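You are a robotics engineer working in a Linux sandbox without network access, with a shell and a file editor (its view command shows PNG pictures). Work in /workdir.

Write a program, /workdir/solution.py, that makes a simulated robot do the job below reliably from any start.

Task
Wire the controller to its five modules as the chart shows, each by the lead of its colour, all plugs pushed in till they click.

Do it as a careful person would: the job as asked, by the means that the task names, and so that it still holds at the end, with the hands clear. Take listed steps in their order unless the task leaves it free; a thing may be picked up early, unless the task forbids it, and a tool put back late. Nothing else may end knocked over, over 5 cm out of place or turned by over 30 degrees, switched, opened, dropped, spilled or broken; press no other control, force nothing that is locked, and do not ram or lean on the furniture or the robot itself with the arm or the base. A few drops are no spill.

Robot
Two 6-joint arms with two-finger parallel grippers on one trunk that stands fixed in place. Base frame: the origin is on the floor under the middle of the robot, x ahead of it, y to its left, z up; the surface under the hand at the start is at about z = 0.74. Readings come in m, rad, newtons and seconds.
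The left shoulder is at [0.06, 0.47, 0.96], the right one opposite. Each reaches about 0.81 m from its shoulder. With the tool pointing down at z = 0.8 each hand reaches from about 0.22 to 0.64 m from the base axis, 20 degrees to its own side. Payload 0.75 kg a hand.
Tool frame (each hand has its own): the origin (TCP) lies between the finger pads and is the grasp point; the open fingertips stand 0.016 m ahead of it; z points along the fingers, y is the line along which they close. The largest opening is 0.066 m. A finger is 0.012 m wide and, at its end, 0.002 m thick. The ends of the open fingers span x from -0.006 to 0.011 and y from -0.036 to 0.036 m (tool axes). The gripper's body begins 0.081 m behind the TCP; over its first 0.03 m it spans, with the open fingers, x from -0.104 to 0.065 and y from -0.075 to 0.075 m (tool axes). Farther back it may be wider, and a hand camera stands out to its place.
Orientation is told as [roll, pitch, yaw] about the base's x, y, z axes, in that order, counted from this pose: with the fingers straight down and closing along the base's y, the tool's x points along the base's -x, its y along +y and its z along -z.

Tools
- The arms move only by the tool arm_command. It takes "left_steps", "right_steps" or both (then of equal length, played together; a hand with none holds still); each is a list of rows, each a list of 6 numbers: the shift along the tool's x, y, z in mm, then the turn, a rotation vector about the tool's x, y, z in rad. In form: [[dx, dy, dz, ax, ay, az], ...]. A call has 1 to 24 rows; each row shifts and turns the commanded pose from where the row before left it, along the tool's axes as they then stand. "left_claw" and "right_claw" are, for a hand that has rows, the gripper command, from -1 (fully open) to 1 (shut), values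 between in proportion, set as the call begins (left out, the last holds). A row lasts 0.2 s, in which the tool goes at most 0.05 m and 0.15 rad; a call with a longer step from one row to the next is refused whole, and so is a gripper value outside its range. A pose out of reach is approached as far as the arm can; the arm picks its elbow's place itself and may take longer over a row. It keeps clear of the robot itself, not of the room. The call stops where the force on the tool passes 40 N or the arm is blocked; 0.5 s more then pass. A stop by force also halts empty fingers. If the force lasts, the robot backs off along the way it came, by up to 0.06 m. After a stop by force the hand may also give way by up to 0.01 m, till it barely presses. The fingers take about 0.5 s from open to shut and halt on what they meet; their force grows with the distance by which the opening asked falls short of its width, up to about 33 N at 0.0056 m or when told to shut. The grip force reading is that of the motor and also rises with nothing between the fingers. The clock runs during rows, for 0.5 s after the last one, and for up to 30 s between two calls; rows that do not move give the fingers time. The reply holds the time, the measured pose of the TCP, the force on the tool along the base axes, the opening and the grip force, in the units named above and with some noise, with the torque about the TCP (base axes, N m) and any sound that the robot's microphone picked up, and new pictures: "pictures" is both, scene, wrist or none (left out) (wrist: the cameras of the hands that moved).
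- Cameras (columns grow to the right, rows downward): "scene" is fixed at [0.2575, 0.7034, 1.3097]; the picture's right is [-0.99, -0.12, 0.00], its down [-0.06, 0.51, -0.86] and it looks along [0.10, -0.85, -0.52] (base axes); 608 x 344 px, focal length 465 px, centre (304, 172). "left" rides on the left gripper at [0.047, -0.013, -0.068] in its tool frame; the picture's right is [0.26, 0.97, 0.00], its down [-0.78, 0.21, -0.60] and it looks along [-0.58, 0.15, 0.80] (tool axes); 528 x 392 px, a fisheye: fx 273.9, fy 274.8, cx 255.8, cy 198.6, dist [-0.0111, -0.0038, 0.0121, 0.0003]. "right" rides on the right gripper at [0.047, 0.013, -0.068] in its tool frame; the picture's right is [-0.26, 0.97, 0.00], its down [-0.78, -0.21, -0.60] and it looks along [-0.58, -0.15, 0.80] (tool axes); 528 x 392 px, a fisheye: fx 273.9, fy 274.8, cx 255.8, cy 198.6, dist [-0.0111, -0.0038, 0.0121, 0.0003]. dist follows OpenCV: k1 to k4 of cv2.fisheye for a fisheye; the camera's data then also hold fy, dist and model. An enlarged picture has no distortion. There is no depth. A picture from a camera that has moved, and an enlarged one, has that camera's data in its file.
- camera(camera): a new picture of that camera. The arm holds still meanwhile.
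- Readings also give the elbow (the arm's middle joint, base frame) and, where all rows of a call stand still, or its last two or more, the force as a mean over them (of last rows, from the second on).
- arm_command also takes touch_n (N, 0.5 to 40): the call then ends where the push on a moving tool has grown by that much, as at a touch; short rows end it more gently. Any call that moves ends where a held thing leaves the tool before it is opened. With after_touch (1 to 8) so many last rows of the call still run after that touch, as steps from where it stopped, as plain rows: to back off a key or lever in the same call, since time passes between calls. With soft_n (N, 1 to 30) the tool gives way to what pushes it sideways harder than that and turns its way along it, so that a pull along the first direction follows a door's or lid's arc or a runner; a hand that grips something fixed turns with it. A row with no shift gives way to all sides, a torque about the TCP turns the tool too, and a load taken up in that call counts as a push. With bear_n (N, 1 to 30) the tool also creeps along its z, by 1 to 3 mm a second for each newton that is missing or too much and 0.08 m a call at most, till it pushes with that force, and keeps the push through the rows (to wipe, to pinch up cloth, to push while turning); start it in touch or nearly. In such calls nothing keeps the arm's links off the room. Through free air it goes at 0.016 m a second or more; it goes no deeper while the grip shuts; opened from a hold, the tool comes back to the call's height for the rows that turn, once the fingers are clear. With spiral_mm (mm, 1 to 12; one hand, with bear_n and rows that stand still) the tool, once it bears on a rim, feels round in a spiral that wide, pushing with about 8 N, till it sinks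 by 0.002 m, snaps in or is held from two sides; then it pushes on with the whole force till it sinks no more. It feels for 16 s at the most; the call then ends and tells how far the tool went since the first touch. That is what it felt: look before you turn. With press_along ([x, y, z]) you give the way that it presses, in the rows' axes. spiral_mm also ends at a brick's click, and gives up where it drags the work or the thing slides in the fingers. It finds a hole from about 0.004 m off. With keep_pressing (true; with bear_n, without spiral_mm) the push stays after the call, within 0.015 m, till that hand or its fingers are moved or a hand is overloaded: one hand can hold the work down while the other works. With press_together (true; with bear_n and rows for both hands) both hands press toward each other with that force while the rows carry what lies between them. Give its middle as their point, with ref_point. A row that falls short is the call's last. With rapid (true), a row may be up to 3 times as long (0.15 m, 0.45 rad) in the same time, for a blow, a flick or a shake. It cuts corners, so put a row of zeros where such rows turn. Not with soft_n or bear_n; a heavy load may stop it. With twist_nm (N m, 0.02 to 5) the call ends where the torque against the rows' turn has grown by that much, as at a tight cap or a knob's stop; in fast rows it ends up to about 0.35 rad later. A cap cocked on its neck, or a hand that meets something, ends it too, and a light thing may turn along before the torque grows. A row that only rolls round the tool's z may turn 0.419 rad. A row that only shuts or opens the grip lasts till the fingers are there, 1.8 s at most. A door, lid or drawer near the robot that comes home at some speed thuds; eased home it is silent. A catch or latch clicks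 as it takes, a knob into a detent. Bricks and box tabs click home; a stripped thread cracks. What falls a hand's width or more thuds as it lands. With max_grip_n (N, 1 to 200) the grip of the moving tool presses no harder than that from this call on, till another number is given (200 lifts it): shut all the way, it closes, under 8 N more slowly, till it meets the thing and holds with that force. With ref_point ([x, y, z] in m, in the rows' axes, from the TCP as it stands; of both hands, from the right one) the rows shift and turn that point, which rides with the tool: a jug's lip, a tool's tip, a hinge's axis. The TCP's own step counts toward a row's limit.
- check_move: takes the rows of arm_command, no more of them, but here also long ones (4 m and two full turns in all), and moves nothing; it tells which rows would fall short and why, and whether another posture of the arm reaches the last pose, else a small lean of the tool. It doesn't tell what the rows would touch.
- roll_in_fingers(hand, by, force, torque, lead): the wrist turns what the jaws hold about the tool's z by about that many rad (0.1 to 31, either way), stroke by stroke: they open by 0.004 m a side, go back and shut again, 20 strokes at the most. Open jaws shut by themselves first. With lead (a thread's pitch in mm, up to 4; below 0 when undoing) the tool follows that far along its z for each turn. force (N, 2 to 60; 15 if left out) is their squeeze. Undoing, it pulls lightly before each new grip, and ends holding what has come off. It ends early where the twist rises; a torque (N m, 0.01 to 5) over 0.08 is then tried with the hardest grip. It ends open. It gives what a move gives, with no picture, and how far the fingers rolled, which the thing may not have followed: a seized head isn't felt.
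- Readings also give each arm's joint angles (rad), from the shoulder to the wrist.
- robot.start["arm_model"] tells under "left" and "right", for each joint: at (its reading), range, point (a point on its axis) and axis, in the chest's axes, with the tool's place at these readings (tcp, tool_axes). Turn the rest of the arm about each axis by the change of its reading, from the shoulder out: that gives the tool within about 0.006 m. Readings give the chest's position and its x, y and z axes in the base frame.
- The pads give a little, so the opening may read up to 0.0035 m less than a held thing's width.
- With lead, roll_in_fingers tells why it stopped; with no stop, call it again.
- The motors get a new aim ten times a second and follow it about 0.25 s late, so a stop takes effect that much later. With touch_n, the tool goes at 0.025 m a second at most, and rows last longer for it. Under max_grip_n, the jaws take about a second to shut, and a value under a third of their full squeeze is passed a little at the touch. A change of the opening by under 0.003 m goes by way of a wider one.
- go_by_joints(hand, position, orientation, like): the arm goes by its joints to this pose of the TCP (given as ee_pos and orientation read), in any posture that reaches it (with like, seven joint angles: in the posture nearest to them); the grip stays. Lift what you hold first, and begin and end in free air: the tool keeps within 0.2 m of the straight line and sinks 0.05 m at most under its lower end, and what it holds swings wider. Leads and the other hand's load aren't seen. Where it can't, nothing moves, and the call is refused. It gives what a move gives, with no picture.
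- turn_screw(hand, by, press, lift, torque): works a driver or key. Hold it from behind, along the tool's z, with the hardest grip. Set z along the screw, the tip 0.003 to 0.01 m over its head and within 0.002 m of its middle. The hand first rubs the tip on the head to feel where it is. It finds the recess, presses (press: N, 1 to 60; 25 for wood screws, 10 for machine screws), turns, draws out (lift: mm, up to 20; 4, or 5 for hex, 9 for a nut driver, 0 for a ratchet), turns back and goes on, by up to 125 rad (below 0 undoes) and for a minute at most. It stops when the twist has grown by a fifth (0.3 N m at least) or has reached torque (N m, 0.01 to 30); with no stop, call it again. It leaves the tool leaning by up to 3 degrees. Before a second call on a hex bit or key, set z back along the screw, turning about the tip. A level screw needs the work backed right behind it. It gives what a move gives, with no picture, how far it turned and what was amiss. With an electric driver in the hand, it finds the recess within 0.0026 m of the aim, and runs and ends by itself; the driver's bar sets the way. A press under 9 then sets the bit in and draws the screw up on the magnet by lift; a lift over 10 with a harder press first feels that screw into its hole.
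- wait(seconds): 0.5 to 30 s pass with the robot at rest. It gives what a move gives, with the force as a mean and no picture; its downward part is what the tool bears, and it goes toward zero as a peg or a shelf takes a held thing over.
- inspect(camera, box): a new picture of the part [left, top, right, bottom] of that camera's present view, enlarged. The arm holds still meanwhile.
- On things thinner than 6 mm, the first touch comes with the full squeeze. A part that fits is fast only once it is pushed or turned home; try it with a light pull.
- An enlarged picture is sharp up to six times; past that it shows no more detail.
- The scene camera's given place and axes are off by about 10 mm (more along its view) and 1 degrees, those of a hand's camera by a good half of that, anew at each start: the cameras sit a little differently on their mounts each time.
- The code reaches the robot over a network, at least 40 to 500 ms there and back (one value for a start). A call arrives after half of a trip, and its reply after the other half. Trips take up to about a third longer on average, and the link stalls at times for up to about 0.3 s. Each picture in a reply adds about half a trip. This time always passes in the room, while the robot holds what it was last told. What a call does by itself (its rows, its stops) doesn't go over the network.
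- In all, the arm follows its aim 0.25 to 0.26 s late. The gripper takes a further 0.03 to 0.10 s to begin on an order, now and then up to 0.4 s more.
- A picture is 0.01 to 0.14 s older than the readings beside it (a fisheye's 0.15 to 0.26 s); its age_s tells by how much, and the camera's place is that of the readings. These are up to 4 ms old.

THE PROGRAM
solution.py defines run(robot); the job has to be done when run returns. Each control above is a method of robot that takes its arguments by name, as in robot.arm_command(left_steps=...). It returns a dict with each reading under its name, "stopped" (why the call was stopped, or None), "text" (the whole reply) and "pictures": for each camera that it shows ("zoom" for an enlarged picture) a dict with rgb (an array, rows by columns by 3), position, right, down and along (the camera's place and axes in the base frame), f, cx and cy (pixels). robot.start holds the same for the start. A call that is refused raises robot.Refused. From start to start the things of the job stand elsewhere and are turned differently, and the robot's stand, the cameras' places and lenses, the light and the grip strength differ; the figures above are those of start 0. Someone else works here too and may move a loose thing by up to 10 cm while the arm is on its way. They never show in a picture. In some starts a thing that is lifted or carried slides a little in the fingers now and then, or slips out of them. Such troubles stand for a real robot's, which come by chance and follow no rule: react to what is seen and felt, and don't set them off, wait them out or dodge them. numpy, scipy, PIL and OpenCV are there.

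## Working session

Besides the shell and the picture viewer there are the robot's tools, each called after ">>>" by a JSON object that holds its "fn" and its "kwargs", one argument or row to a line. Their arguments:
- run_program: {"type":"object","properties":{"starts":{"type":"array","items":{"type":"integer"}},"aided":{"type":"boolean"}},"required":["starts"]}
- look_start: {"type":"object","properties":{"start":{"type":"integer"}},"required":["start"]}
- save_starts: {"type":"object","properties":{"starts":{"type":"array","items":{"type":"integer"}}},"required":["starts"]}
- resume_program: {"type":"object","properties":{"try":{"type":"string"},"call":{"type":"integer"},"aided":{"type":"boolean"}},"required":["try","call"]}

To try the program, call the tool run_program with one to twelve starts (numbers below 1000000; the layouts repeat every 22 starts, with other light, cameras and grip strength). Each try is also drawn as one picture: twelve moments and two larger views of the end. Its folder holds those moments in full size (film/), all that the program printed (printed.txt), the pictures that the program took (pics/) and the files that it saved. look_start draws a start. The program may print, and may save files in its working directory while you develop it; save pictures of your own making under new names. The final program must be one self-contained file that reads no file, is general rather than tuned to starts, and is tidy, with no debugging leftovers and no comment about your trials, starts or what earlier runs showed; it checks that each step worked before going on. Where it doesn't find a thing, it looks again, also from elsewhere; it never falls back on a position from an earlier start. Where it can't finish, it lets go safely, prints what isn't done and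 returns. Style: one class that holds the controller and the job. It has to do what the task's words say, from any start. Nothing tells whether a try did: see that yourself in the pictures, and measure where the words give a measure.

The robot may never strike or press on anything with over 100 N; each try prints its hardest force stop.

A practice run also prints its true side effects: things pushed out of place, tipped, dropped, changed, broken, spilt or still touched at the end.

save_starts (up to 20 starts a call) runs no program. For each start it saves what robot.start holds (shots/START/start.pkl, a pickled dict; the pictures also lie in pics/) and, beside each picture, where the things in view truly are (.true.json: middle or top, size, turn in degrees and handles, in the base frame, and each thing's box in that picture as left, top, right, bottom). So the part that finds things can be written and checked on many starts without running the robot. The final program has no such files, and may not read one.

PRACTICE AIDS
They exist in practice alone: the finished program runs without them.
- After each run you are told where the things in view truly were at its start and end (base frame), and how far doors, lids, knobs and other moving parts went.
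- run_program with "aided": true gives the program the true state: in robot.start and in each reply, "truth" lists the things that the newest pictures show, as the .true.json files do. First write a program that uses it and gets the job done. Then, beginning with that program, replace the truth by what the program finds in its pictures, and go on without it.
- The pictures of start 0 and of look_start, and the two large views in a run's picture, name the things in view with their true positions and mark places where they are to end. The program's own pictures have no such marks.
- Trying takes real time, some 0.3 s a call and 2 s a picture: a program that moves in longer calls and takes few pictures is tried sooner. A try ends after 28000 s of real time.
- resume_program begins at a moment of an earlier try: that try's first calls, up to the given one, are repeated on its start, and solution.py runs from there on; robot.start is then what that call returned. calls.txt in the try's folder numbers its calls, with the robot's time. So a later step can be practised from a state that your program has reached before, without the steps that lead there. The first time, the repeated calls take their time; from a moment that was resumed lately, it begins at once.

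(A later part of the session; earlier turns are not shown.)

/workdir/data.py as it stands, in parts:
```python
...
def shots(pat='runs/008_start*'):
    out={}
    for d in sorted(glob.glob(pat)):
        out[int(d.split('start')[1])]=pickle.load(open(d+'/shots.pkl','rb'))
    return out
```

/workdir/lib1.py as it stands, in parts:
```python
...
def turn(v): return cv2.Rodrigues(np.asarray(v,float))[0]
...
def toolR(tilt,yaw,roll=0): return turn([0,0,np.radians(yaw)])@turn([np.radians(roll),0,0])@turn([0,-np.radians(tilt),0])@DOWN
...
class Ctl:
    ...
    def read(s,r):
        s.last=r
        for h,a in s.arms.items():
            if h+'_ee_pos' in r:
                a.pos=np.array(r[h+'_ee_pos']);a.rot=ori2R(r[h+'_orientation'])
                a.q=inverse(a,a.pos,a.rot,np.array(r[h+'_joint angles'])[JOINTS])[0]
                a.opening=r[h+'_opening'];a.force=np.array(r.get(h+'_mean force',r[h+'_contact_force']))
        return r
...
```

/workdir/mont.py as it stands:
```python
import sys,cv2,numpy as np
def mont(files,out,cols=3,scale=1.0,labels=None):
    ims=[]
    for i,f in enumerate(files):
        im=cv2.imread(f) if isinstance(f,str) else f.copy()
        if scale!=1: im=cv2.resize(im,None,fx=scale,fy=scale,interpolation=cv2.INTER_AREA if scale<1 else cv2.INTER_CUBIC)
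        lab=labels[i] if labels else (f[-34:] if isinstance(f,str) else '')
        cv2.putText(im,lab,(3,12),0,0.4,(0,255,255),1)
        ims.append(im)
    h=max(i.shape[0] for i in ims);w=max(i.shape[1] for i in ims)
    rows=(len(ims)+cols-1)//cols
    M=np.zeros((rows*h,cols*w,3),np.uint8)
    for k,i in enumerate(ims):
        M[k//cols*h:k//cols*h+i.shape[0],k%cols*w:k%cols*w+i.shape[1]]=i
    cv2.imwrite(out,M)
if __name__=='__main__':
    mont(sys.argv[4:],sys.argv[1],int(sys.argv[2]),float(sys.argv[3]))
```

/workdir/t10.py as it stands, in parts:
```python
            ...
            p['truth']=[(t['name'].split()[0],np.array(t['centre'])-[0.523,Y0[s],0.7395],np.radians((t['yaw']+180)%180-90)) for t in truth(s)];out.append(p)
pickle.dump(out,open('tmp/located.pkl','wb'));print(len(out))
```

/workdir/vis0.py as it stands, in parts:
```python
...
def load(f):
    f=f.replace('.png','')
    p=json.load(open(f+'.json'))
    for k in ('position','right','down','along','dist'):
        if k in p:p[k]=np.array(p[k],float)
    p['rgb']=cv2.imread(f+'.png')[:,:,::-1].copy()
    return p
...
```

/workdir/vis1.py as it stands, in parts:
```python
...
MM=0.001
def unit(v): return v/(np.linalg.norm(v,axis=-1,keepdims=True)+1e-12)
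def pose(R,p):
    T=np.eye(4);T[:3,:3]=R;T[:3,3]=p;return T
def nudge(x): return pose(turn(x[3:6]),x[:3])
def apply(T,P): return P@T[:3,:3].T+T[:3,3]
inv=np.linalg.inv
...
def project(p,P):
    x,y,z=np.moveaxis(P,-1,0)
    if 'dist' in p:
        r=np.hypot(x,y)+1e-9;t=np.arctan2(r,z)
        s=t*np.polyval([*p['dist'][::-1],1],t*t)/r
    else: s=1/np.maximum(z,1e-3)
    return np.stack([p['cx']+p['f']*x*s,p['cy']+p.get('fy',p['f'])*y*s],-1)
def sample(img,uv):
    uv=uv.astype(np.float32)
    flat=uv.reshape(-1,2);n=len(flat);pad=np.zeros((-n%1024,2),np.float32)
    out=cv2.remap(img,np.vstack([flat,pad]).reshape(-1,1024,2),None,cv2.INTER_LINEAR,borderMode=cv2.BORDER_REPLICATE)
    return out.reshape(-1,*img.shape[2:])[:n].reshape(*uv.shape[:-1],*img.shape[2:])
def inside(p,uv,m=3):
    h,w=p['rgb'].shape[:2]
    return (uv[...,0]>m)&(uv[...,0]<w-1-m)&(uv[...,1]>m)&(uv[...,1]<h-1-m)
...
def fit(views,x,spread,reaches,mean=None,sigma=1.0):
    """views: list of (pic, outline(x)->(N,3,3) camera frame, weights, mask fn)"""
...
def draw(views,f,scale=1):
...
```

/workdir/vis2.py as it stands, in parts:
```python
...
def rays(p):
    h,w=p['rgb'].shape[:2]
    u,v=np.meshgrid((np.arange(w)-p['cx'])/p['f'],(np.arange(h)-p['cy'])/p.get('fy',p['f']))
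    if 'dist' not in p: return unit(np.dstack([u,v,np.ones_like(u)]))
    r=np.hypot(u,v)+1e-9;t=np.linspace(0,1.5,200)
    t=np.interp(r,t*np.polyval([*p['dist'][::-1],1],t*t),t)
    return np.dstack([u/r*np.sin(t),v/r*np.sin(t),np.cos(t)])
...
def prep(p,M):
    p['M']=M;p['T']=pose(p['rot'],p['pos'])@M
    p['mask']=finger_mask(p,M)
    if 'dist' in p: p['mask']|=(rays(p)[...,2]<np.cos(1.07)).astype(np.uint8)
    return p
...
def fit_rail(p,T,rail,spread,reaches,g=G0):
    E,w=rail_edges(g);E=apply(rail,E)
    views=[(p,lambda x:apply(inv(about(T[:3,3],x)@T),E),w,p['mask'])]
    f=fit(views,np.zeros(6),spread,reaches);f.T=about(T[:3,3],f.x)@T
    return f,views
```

View /workdir/tmp/m.png

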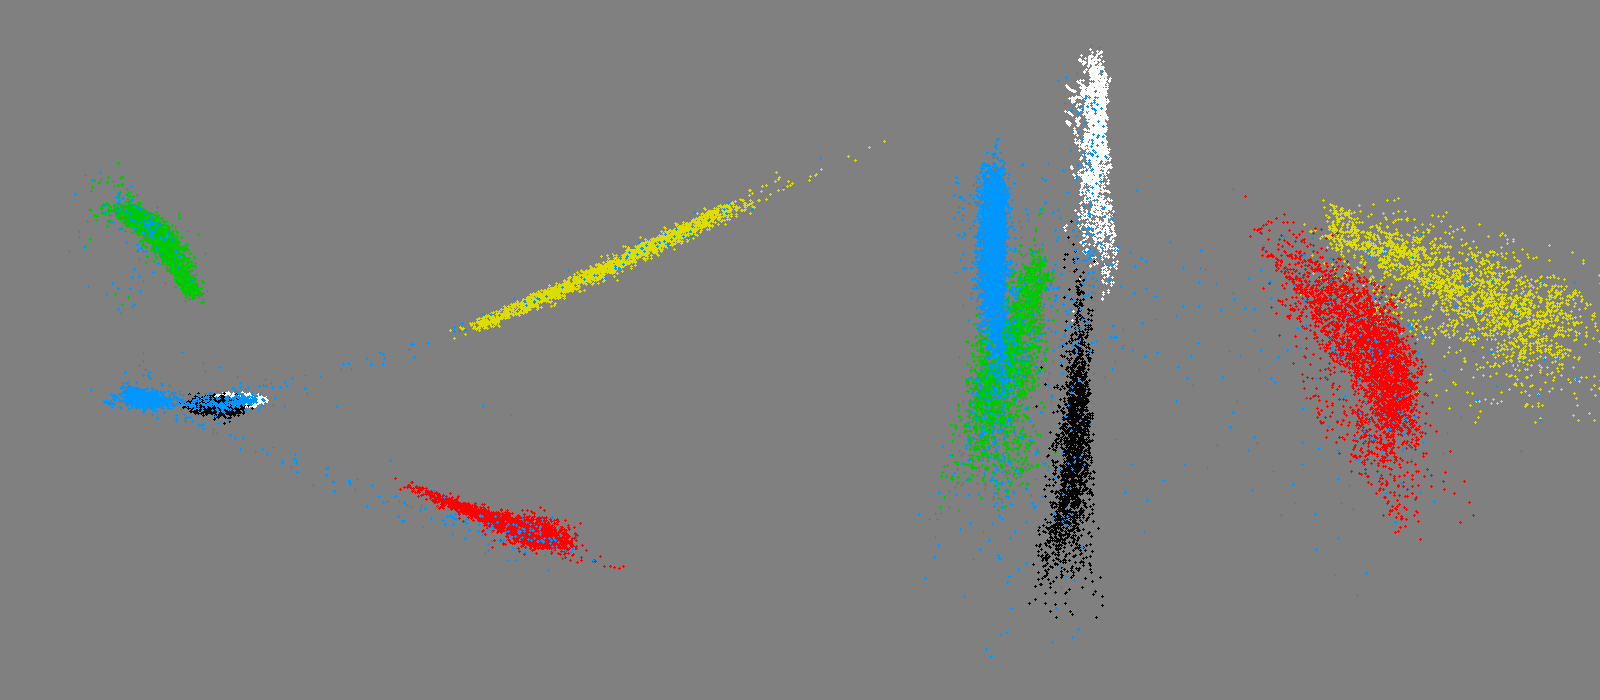

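```bash
cd /workdir && cat > vis4.py <<'E'
from vis3 import *
COLOURS=['green','white','black','yellow','red']
def ramp(v,a,b): return np.clip((v-a)/(b-a),0,1)
def bench_hits(p,z=0.0):
    d=rays(p)@p['T'][:3,:3].T;c=p['T'][:3,3]
    return c+d*((z-c[2])/np.minimum(d[...,2],-1e-3))[...,None]
def classify(p):
    img=cv2.GaussianBlur(p['rgb'].astype(np.float32),(0,0),max(0.7,p['f']/400))
    P=bench_hits(p)
    on=(p['mask']==0)&(P[...,0]<-0.005)&(P[...,0]>-0.32)&(P[...,1]<0.28)&(P[...,1]>-0.36)
    l=np.log(img+6);light=l.mean(2);warm=l[...,0]-l[...,2];green=l[...,1]-(l[...,0]+l[...,2])/2
    if on.sum()<500: on=p['mask']==0
    w0=np.percentile(warm[on],25);seed=on&(abs(warm-w0)<0.1)
    warm-=np.median(warm[seed]);green-=np.median(green[seed])
    dull=ramp(abs(green),0.2,0.1)
    bench=ramp(abs(warm),0.2,0.1)*dull*(p['mask']==0)
    w=cv2.erode(bench*on,np.ones((3,3))).astype(np.float32)+1e-6*on;k=(int(p['f']/9)|1,)*2
    smooth=lambda v:cv2.blur(cv2.blur(v,k),k)
    light-=smooth(light*w)/(smooth(w)+1e-12)
    grey=ramp(warm,0.08,0.2)*ramp(warm,0.8,0.6)*dull
    m=dict(green=ramp(green,0.15,0.35)*ramp(warm,0.7,0.5),yellow=ramp(warm,0.6,1.0)*ramp(green,0,0.15),red=ramp(warm,0.5,0.8)*ramp(green,-0.1,-0.25),
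        white=grey*ramp(light,0,0.25),black=grey*ramp(light,-0.15,-0.45),bench=bench)
    p['maps']={k:(v*(p['mask']==0)).astype(np.float32) for k,v in m.items()};p['bench']=np.median(img[seed],0)
def lying(x,y,yaw,z=7.5*MM): return pose(turn([0,0,yaw]),[x,y,z])
def on_plug(c,a,eye,stn):
    n=eye-c;n=unit(n-a*(n*a).sum(-1,keepdims=True))
    return c[...,None,:]+np.array(stn)@np.stack([a,np.cross(a,n),n],-2)*MM
def grid(ss,ts,r): return [(s,t,np.sqrt(max(r*r-t*t,0))) for s in ss for t in ts]
PARTS=dict(body=grid((-13,-9,-5,-1,3),(-5,0,5),7.5),rim=grid((-12,-8,-4,0,4),(-10.5,10.5),0),cone=grid((-18,-21,-24,-27),(0,),3),neck=grid((-21,-24,-27),(-7,7),0),
    collar=grid((10,13),(-4,0,4),7),ahead=grid((29,33,37),(-2,2),0),cable=grid((-31,-35,-39),(-3,0,3),0))
def plug_scores(p,colour,c,a):
    def part(name,key):
        uv=project(p,apply(inv(p['T']),on_plug(c,a,p['T'][:3,3],PARTS[name])))
        return np.where(inside(p,uv,1)&(sample(p['mask'],uv)==0),sample(p['maps'][key],uv),0.3 if name!='body' else 0)
    own={k:part(k,colour) for k in PARTS};m={k:v.mean(-1) for k,v in own.items()}
    cable=own['cable'].reshape(*c.shape[:-1],3,3).max(-1).mean(-1)
    collar=1-part('collar','bench').mean(-1)-0.5*m['collar']
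    return (3*m['body']+m['cone']+cable+collar-1.5*m['rim']-m['neck']-m['ahead'])/6
def find_plugs(p,colours=COLOURS):
    X,Y=np.meshgrid(np.arange(-0.33,-0.004,0.001),np.arange(-0.38,0.32,0.001),indexing='ij')
    C=apply(inv(p['T']),np.dstack([X,Y,0*X+7.5*MM]));uv=project(p,C);near=inside(p,uv)&(C[...,2]>0)&(np.linalg.norm(C,axis=2)<2.2*p['T'][2,3])
    out=[]
    dx,dy,yaw=[v.ravel() for v in np.meshgrid(np.arange(-4.5,4.6,1.5)*MM,np.arange(-4.5,4.6,1.5)*MM,np.radians(np.arange(-180,180,10)))]
    a=np.c_[np.cos(yaw),np.sin(yaw),0*yaw]
    for colour in colours:
        blob=cv2.GaussianBlur(sample(p['maps'][colour],uv)*near,(0,0),4.5)
        for _ in range(8):
            i=np.unravel_index(np.argmax(blob),blob.shape)
            if blob[i]<0.55:break
            blob[np.hypot(X-X[i],Y-Y[i])<13*MM]=0
            c=np.c_[X[i]+dx,Y[i]+dy,0*dx+7.5*MM]+4*MM*a
            sc=plug_scores(p,colour,c,a);k=np.argmax(sc)
            out.append(NS(colour=colour,T=lying(c[k,0],c[k,1],yaw[k]),score=sc[k],back=sc[a@a[k]<0].max()))
    return out
E
cat > t12.py <<'E'
from vis4 import *
import mont
L=pickle.load(open('tmp/located.pkl','rb'));good=[];bad=[];miss=[];t=time.time();ims=[]
for i,p in enumerate(L):
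    classify(p);F=find_plugs(p);p['found']=F
    for f in F:
        d=[(np.linalg.norm(ce[:2]-f.T[:2,3]),np.degrees(abs((np.arctan2(f.T[1,0],f.T[0,0])-yaw+np.pi)%(2*np.pi)-np.pi))) for n,ce,yaw in p['truth'] if n==f.colour]
        e=min(d) if d else (1,0)
        (good if e[0]<0.009 and e[1]<25 else bad).append((f.score,f.colour,i,e,f))
    for n,ce,yaw in p['truth']:
        uv=project(p,apply(inv(p['T']),ce+np.outer([-0.025,0,0.02],[np.cos(yaw),np.sin(yaw),0])))
        if inside(p,uv,10).all() and not sample(p['mask'],uv).any() and np.linalg.norm(ce-p['T'][:3,3])<2*p['T'][2,3] and not any(f.colour==n and np.linalg.norm(ce[:2]-f.T[:2,3])<0.009 and f.score>0.55 for f in F): miss.append((n,i,ce,p['tag'] if isinstance(p['tag'],str) else 'plug'))
print((time.time()-t)/len(L))
for c in COLOURS:
    print(c,np.percentile([g[0] for g in good if g[1]==c],[0,3,10,50,90]).round(2),np.percentile([g[0]-g[4].back for g in good if g[1]==c],[0,3,10,50]).round(2),len([g for g in good if g[1]==c]),np.sort([g[0] for g in bad if g[1]==c])[::-1][:8].round(2))
print(np.percentile([g[3] for g in good],[50,90,99],axis=0));print(len(miss),[(m[0],m[1],m[3]) for m in miss])
def crop(i,c,lab):
    p=L[i];uv=project(p,apply(inv(p['T']),c));k=p['f']/np.linalg.norm(c-p['T'][:3,3])*0.05
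    im=cv2.resize(cv2.getRectSubPix(p['rgb'],(int(2*k),int(2*k)),tuple(uv)),(200,200))[::-1,::-1,::-1].copy();cv2.putText(im,lab,(2,190),0,0.4,(0,255,255));return im
bad.sort(key=lambda b:-b[0])
ims=[crop(b[2],b[4].T[:3,3],f'bad {b[1]} {b[2]} {b[0]:.2f} {b[3][0]*1000:.0f} {b[3][1]:.0f}') for b in bad[:16]]+[crop(m[1],m[2],f'miss {m[0]} {m[1]}') for m in miss[:24]]
mont.mont(ims,'tmp/m.png',8)
E
python3 t12.py
```

```text
0.2195816739400228
green [0.4  0.58 0.63 0.86 1.  ] [0.   0.09 0.15 0.27] 307 [0.91 0.88 0.88 0.88 0.88 0.87 0.87 0.86]
white [0.41 0.58 0.66 0.84 0.98] [0.01 0.04 0.08 0.24] 297 [0.86 0.86 0.86 0.85 0.85 0.85 0.82 0.82]
black [0.43 0.52 0.6  0.76 0.9 ] [0.01 0.02 0.06 0.22] 157 [0.86 0.83 0.77 0.77 0.76 0.76 0.75 0.74]
yellow [0.46 0.58 0.64 0.88 0.99] [0.   0.08 0.13 0.25] 264 [0.93 0.92 0.92 0.91 0.9  0.87 0.87 0.85]
red [0.36 0.58 0.62 0.89 1.  ] [0.01 0.1  0.14 0.25] 404 [0.92 0.92 0.91 0.91 0.89 0.89 0.89 0.89]
[[ 0.0049  3.    ]
 [ 0.0086  7.    ]
 [ 0.0089 16.72  ]]
6 [('black', 3, 'rail'), ('black', 18, 'survey'), ('black', 53, 'plug'), ('black', 65, 'survey'), ('black', 65, 'survey'), ('black', 82, 'rail')]
```

View /workdir/tmp/m.png

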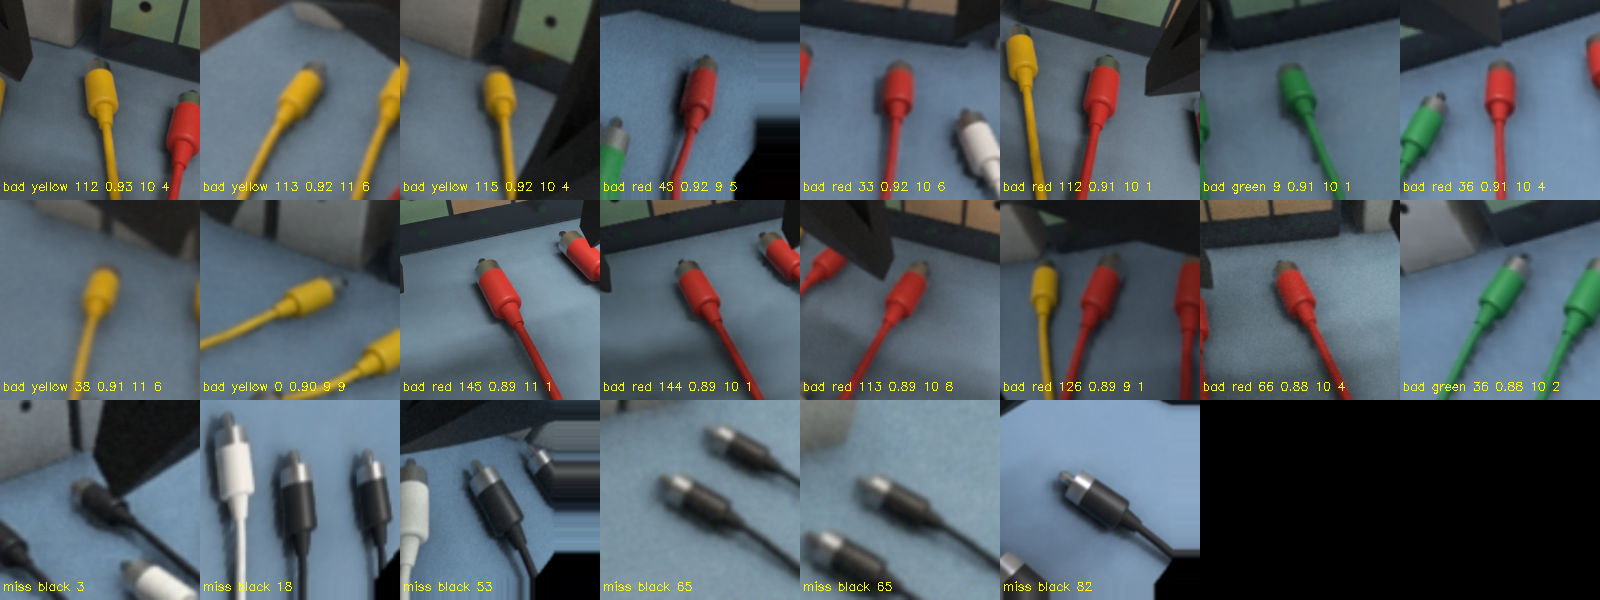

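```bash
cd /workdir && cat >> vis4.py <<'E'
K0=dict(rb=7.5,front=7.0,rc=7.0,nose=15.0,rear=-14.6,rr=6.8,c1=3.9,c2=3.1,ce=-25.,re=3.0)
PAINT=dict(green=(0.55,1.15,0.35),white=(2.0,1.6,1.35),black=(0.5,0.43,0.38),yellow=(2.1,1.3,0.25),red=(1.9,0.4,0.3))
def plug_outline(C,k=K0):
    """C: plug -> camera"""
    c,a=C[:3,3],C[:3,0]
    n=-c+a*(c@a);d=np.linalg.norm(n)/MM;n=unit(n);side=np.cross(a,n)
    def at(s,r,t): return c+(s[:,None]*a+r[:,None]*(np.cos(t)[:,None]*n+np.sin(t)[:,None]*side))*MM
    out=[]
    def flank(s0,s1,r0,r1,m,kind):
        s,r=np.linspace(s0,s1,m),np.linspace(r0,r1,m)
        for sg in(-1,1):
            t=sg*np.arccos(r/d);out.append((np.stack([at(s,r,t),at(s+0.2,r+0.2*(r1-r0)/(s1-s0),t),at(s,r+0.2,t)],1),kind))
    def arc(s,r,t,way,kind):
        s,r=np.full(len(t),s),np.full(len(t),r);out.append((np.stack([at(s,r,t),at(s,r,t+0.02),at(s+0.2*way,r,t)],1),kind))
    flank(-12,5,k['rb'],k['rb'],9,0);flank(-18,-24,k['c1'],k['c2'],4,0);flank(9,14,k['rc'],k['rc'],3,2)
    arc(k['front'],k['rb']-0.2,np.linspace(-1.1,1.1,11),1,1)
    arc(k['nose'],k['rc'],np.array([-1.1,-0.9,-0.7,-0.5,0.5,0.7,0.9,1.1]),1,2)
    arc(k['rear'],k['rr'],np.pi+np.array([-1.4,-1.25,-1.1,-0.95,0.95,1.1,1.25,1.4]),-1,0)
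    return np.concatenate([o for o,_ in out]),np.concatenate([[kind]*len(o) for o,kind in out])
def plug_weights(p,colour):
    paint=np.array(PAINT[colour]);one=np.ones(3)
    body=unit(paint-paint.mean()) if colour!='black' else -unit(one)
    band=unit(one) if colour=='white' else body
    return np.array([body,band,unit(np.array([1,0,-1.]))])*p['bench'].mean()/p['bench']
def fit_plug(p,T,colour,spread,k=K0,reaches=(7,5,3.5,2.5,1.5,1.0),mask=None):
    V=inv(p['T']);px=p['f']*MM/np.linalg.norm((V@T)[:3,3])
    w=plug_weights(p,colour)[plug_outline(V@T)[1]]
    views=[(p,lambda x:plug_outline(V@T@nudge(x),k)[0],w,p['mask'] if mask is None else mask)]
    f=fit(views,np.zeros(6),spread,[max(3,int(r*px)) for r in reaches],sigma=max(1,0.3*px));f.T=T@nudge(f.x)
    return f,views
E
python3 - <<'E'
s=open('/workdir/vis4.py').read()
s=s.replace("black=grey*ramp(light,-0.15,-0.45),bench=bench)","black=np.maximum(grey*ramp(light,-0.05,-0.35),dull*ramp(warm,0.7,0.5)*ramp(light,-0.5,-0.8)),bench=bench)")
open('/workdir/vis4.py','w').write(s)
E
cat > t13.py <<'E'
from vis4 import *
import mont
L=pickle.load(open('tmp/located.pkl','rb'));O=[]
for i,p in enumerate(L):
    if p['tag'] in('survey',) or p['T'][2,3]>0.15:continue
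    classify(p)
    for n,ce,yaw in p['truth']:
        uv=project(p,apply(inv(p['T']),ce+np.outer([-0.025,0,0.02],[np.cos(yaw),np.sin(yaw),0])))
        if inside(p,uv,10).all() and not sample(p['mask'],uv).any() and np.linalg.norm(ce-p['T'][:3,3])<0.17 and 'dist' not in p:
            O.append([p,n,lying(*ce[:2],yaw)])
print(len(O));k=dict(K0);keys=[x for x in k if x not in('ce','re')]
sp=np.r_[0.003,0.003,0.0005,1e-4,0.01,0.05]
for it in range(3):
    Hs=np.eye(len(keys))*0.1;bs=np.zeros(len(keys));F=[]
    for p,n,T in O:
        f,v=fit_plug(p,T,n,sp,k);F.append((f,v));ok,e,nn,_=f.obs[0]
        def res(x,k): return ((project(p,plug_outline(inv(p['T'])@T@nudge(x),k)[0][:,0])-e)*nn).sum(1)[ok]
        r0=res(f.x,k);w=1/(1+(r0/1.0)**2)
        Jx=np.stack([(res(f.x+d*sp,k)-r0)/1e-2 for d in np.eye(6)*1e-2],1)*w[:,None]
        Jg=np.stack([(res(f.x,{**k,q:k[q]+0.01})-r0)/0.01 for q in keys],1)*w[:,None]
        Jx=np.vstack([Jx,np.eye(6)*2]);Jg=np.vstack([Jg,np.zeros((6,len(keys)))]);r=np.r_[r0*w,2*f.x/sp]
        Q=np.eye(len(r))-Jx@np.linalg.pinv(Jx);Hs+=Jg.T@Q@Jg;bs+=Jg.T@Q@r
    for q,d in zip(keys,-np.linalg.solve(Hs,bs)):k[q]+=d
    print({q:round(float(k[q]),2) for q in keys},np.mean([f.x for f,_ in F],0)*1000,np.std([f.x for f,_ in F],0)*1000)
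ims=[]
for (p,n,T),(f,v) in list(zip(O,F))[::max(1,len(O)//40)][:40]:
    im=draw(v,f,2)[0];uv=project(p,apply(inv(p['T']),T[:3,3]))*2;kk=int(p['f']/np.linalg.norm(T[:3,3]-p['T'][:3,3])*0.06*2)
    im=cv2.resize(cv2.getRectSubPix(im,(kk,kk),tuple(uv)),(220,220),interpolation=cv2.INTER_AREA)[::-1,::-1].copy();cv2.putText(im,f'{f.hits}/{f.seen}',(2,210),0,0.4,(0,255,255));ims.append(im)
mont.mont(ims,'tmp/m.png',8)
E
python3 t13.py
```

```text
41
{'rb': 7.36, 'front': 6.11, 'rc': 6.86, 'nose': 14.26, 'rear': -15.17, 'rr': 6.8, 'c1': 4.02, 'c2': 3.13} [-0.7887 -0.0929 -0.182  -0.      0.1837  1.5036] [1.0289 0.917  0.0679 0.     0.4104 5.4806]
{'rb': 7.3, 'front': 6.13, 'rc': 6.77, 'nose': 14.37, 'rear': -14.91, 'rr': 6.84, 'c1': 4.03, 'c2': 3.1} [ 0.1297 -0.1034 -0.1197 -0.      0.2873  1.2283] [0.9964 0.9286 0.122  0.     0.4606 5.5934]
{'rb': 7.29, 'front': 6.14, 'rc': 6.71, 'nose': 14.44, 'rear': -14.78, 'rr': 6.88, 'c1': 4.03, 'c2': 3.09} [ 0.0539 -0.1115 -0.0541  0.      0.0693  1.1204] [0.9885 0.9396 0.1434 0.     0.5599 5.5723]
```

View /workdir/tmp/m.png

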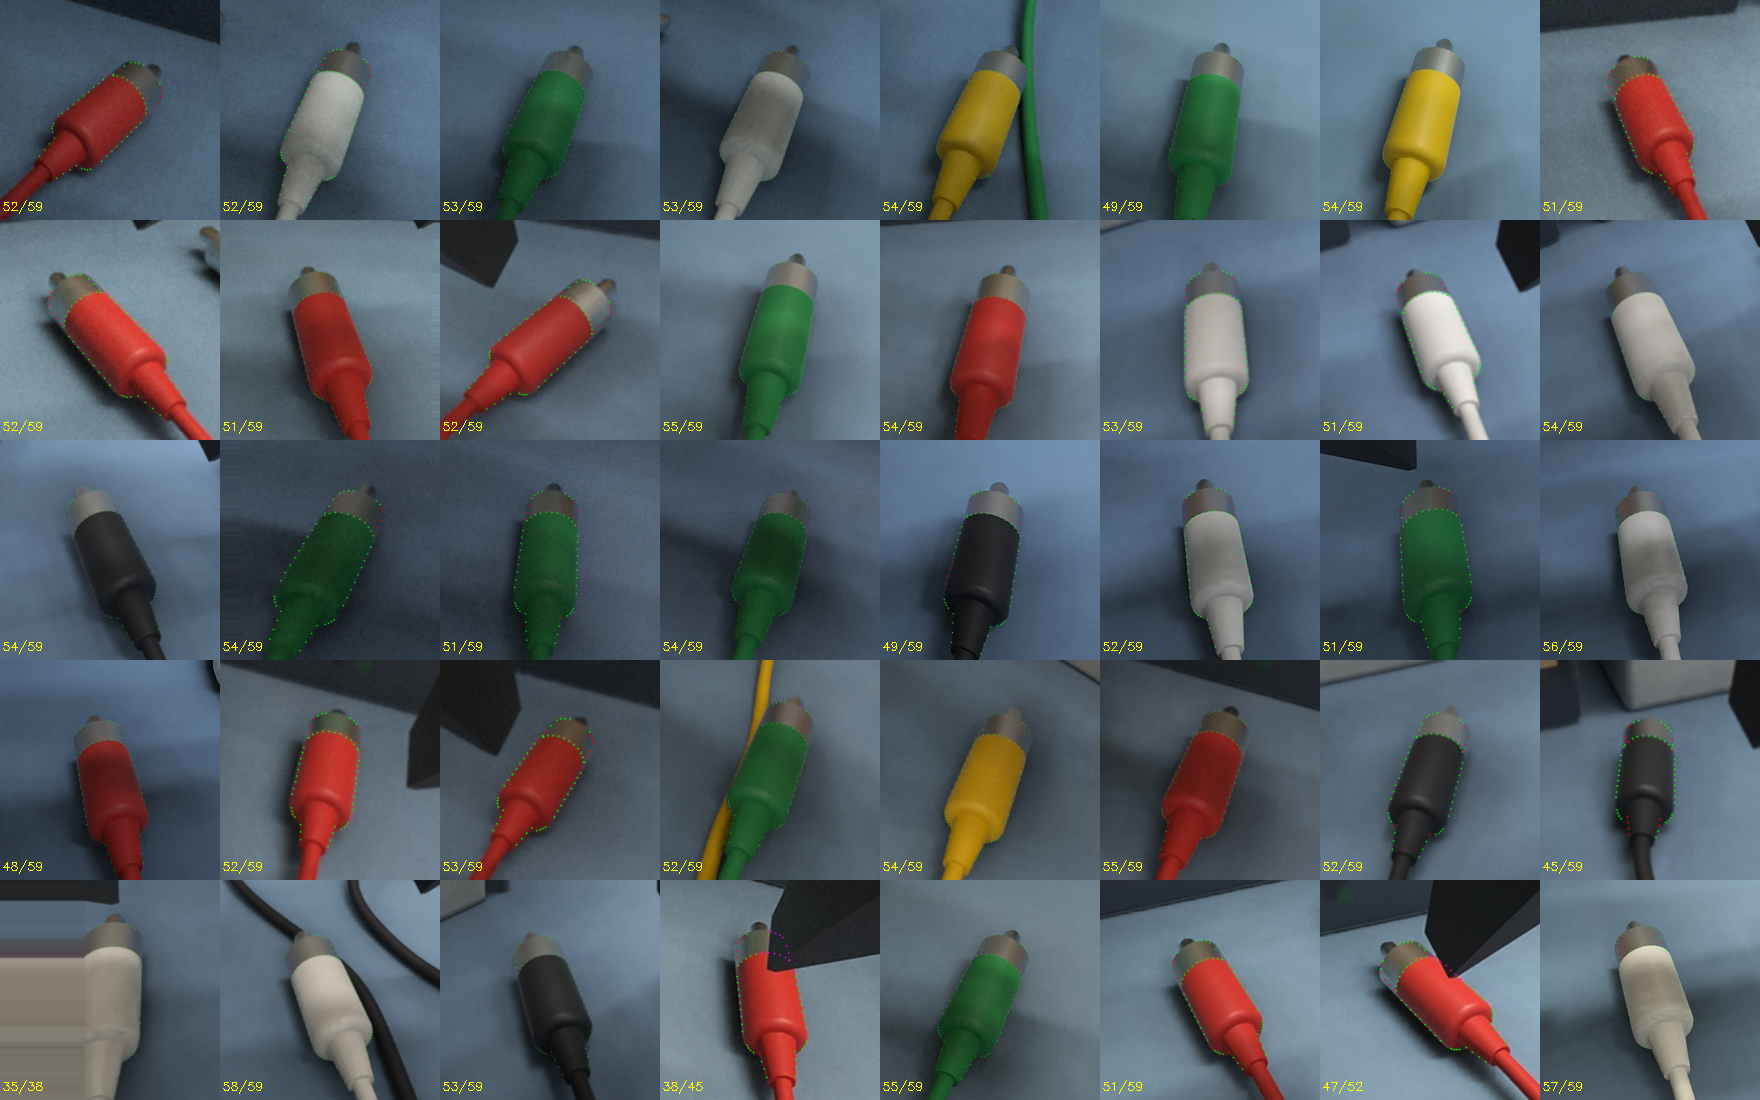

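```bash
cd /workdir && python3 - <<'E'
s=open('/workdir/vis4.py').read()
s=s.replace("K0=dict(rb=7.5,front=7.0,rc=7.0,nose=15.0,rear=-14.6,rr=6.8,c1=3.9,c2=3.1,","K0=dict(rb=7.3,front=6.1,rc=6.8,nose=14.5,rear=-14.8,rr=6.9,c1=4.0,c2=3.1,")
s=s.replace(";flank(9,14,k['rc'],k['rc'],3,2)","").replace("[-1.1,-0.9,-0.7,-0.5,0.5,0.7,0.9,1.1]","[-0.9,-0.75,-0.6,-0.45,0.45,0.6,0.75,0.9]")
open('/workdir/vis4.py','w').write(s)
E
cat > t14.py <<'E'
from vis4 import *
import mont
S,M,E=pickle.load(open('runs/010_start18/shots.pkl','rb'))
GRIP=np.array([2,0,11.5])*MM;R=toolR(20,0).T
H=pose(R,GRIP+R@[0.004,0,0]);ims=[]
for i,p in enumerate(S):
    if i<3:continue
    prep(p,M);p['T']=pose(np.eye(3),[-0.525,-0.09,-0.74])@pose(p['rot'],p['pos'])@E@M;classify(p)
    tool=p['T']@inv(M)
    if i<6:
        f,v=fit_plug(p,lying(0.4-0.523,0.157-0.09,np.radians(-19)),'green',np.r_[0.004,0.004,0.003,1e-4,0.02,0.1])
        print(i,f.x*1000,f.hits,f.seen,np.sqrt(np.diag(f.cov))*1000,(inv(tool)@f.T)[:3,3]*1000)
    else:
        f,v=fit_plug(p,tool@H,'green',np.r_[0.004,0.001,0.003,1e-4,0.08,0.015])
        print(i,f.x*1000,f.hits,f.seen,np.sqrt(np.diag(f.cov))*1000,'tip',apply(f.T,np.array([0.025,0,0]))*1000)
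        rail=pose(np.eye(3),[0,0,0.04])
        g,vv=fit_rail(p,p['T'],rail,np.r_[[0.002]*3,[0.012]*3],[int(r*p['f']/274) for r in (10,8,6,4,3)])
        print('    rail',g.x*1000,g.hits,g.seen,'tip',apply(g.T@inv(p['T'])@f.T,np.array([0.025,0,0]))*1000)
        ims+=[draw(vv,g)[0][::-1,::-1]] if i>7 else []
    ims+=[draw(v,f)[0][::-1,::-1]]
mont.mont(ims[2:],'tmp/m.png',5,0.7)
E
python3 t14.py
```

```text
3 [ 1.6247 -2.7309  1.7327 -0.      0.4232  4.9751] 53 53 [ 0.5915  0.1494  0.7693  0.1    18.2675 10.2055] [ 9.9724 -0.1917 50.7159]
4 [ 1.7827 -1.4758  2.4935  0.     -1.0271  5.4261] 52 53 [ 0.6932  0.1547  0.6539  0.1    17.8177 10.4667] [-1.2108 -1.0333 24.5508]
5 [ 0.7595 -1.8228  0.7253  0.     -1.2106  4.4361] 52 53 [ 0.7392  0.1594  0.597   0.1    17.6658 11.1488] [-4.9051 -1.6101 13.6202]
6 [ 3.4592 -0.2534  1.5173  0.      4.915   2.11  ] 25 26 [ 1.5524  0.3247  1.1543  0.1    39.2998 10.8278] tip [-99.0456  57.478   10.0475]
    rail [ 0.2826 -0.1581 -0.6814 -0.2766  3.04   -0.4646] 18 34 tip [-98.9578  57.2579   9.0762]
7 [ 4.0647 -0.1373  1.1453 -0.     -4.9947  0.9618] 26 26 [ 1.5761  0.3186  1.1711  0.1    39.5771 10.7403] tip [-96.8935  53.9953  50.636 ]
    rail [-0.5777  0.1604 -1.0385 -0.3197  8.136  -0.8743] 44 103 tip [-97.992   54.0508  48.8119]
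8 [ 3.7095 -0.195   1.3865 -0.     -2.3941  0.7056] 22 26 [ 1.5853  0.3428  1.1653  0.1    46.5647 10.6639] tip [-26.5463  40.064   41.4484]
    rail [-0.4991  0.1957 -0.8178 -3.7153  3.0797  1.3977] 26 72 tip [-27.2525  40.1681  40.2816]
9 [ 4.2536 -0.3003  0.81   -0.     -0.9608  0.1016] 24 29 [ 1.7472  0.3845  1.2659  0.1    54.2318 11.3443] tip [-26.0036  39.9448  40.8345]
    rail [ 0.2929  0.5893 -0.6346  0.6258 -0.6607 -1.7935] 67 186 tip [-25.6479  40.3951  40.273 ]
10 [ 3.623  -0.2414  1.4256  0.      2.7901  0.2491] 21 26 [ 1.6142  0.3771  1.1857  0.1    52.1142 10.7927] tip [-3.8153 40.0805 41.6377]
    rail [ 0.1786  0.1472 -1.1249 -2.3977 -0.1718  1.0797] 23 68 tip [-3.64   40.1868 40.4987]
11 [ 4.3264 -0.3516  0.7512 -0.      3.1267 -0.5806] 24 30 [ 1.7414  0.3897  1.2656  0.1    54.7519 11.4982] tip [-3.1111 39.9546 40.9547]
    rail [-1.1656  0.8398 -0.2021 -1.0405 -2.5246 -7.8229] 85 184 tip [-4.0235 39.9527 40.9905]
12 [  3.3813  -0.3187   2.1893  -0.     -31.1254   5.885 ] 20 26 [ 1.5645  0.375   1.1458  0.1    56.4112 11.1036] tip [10.0003 39.0846 41.7553]
    rail [ 0.2814 -0.5682 -1.0266 -0.8222  0.5037 -5.3213] 21 68 tip [10.3175 37.9515 40.6697]
13 [  3.552   -0.4555   1.9648  -0.     -34.4063   4.6945] 22 27 [ 1.6586  0.3878  1.2113  0.1    55.962  11.4197] tip [10.1631 38.92   41.6045]
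    rail [-0.4677  0.1331 -0.4513 -2.5239  1.7406 -8.0837] 108 187 tip [ 9.6854 38.1132 40.954 ]
```

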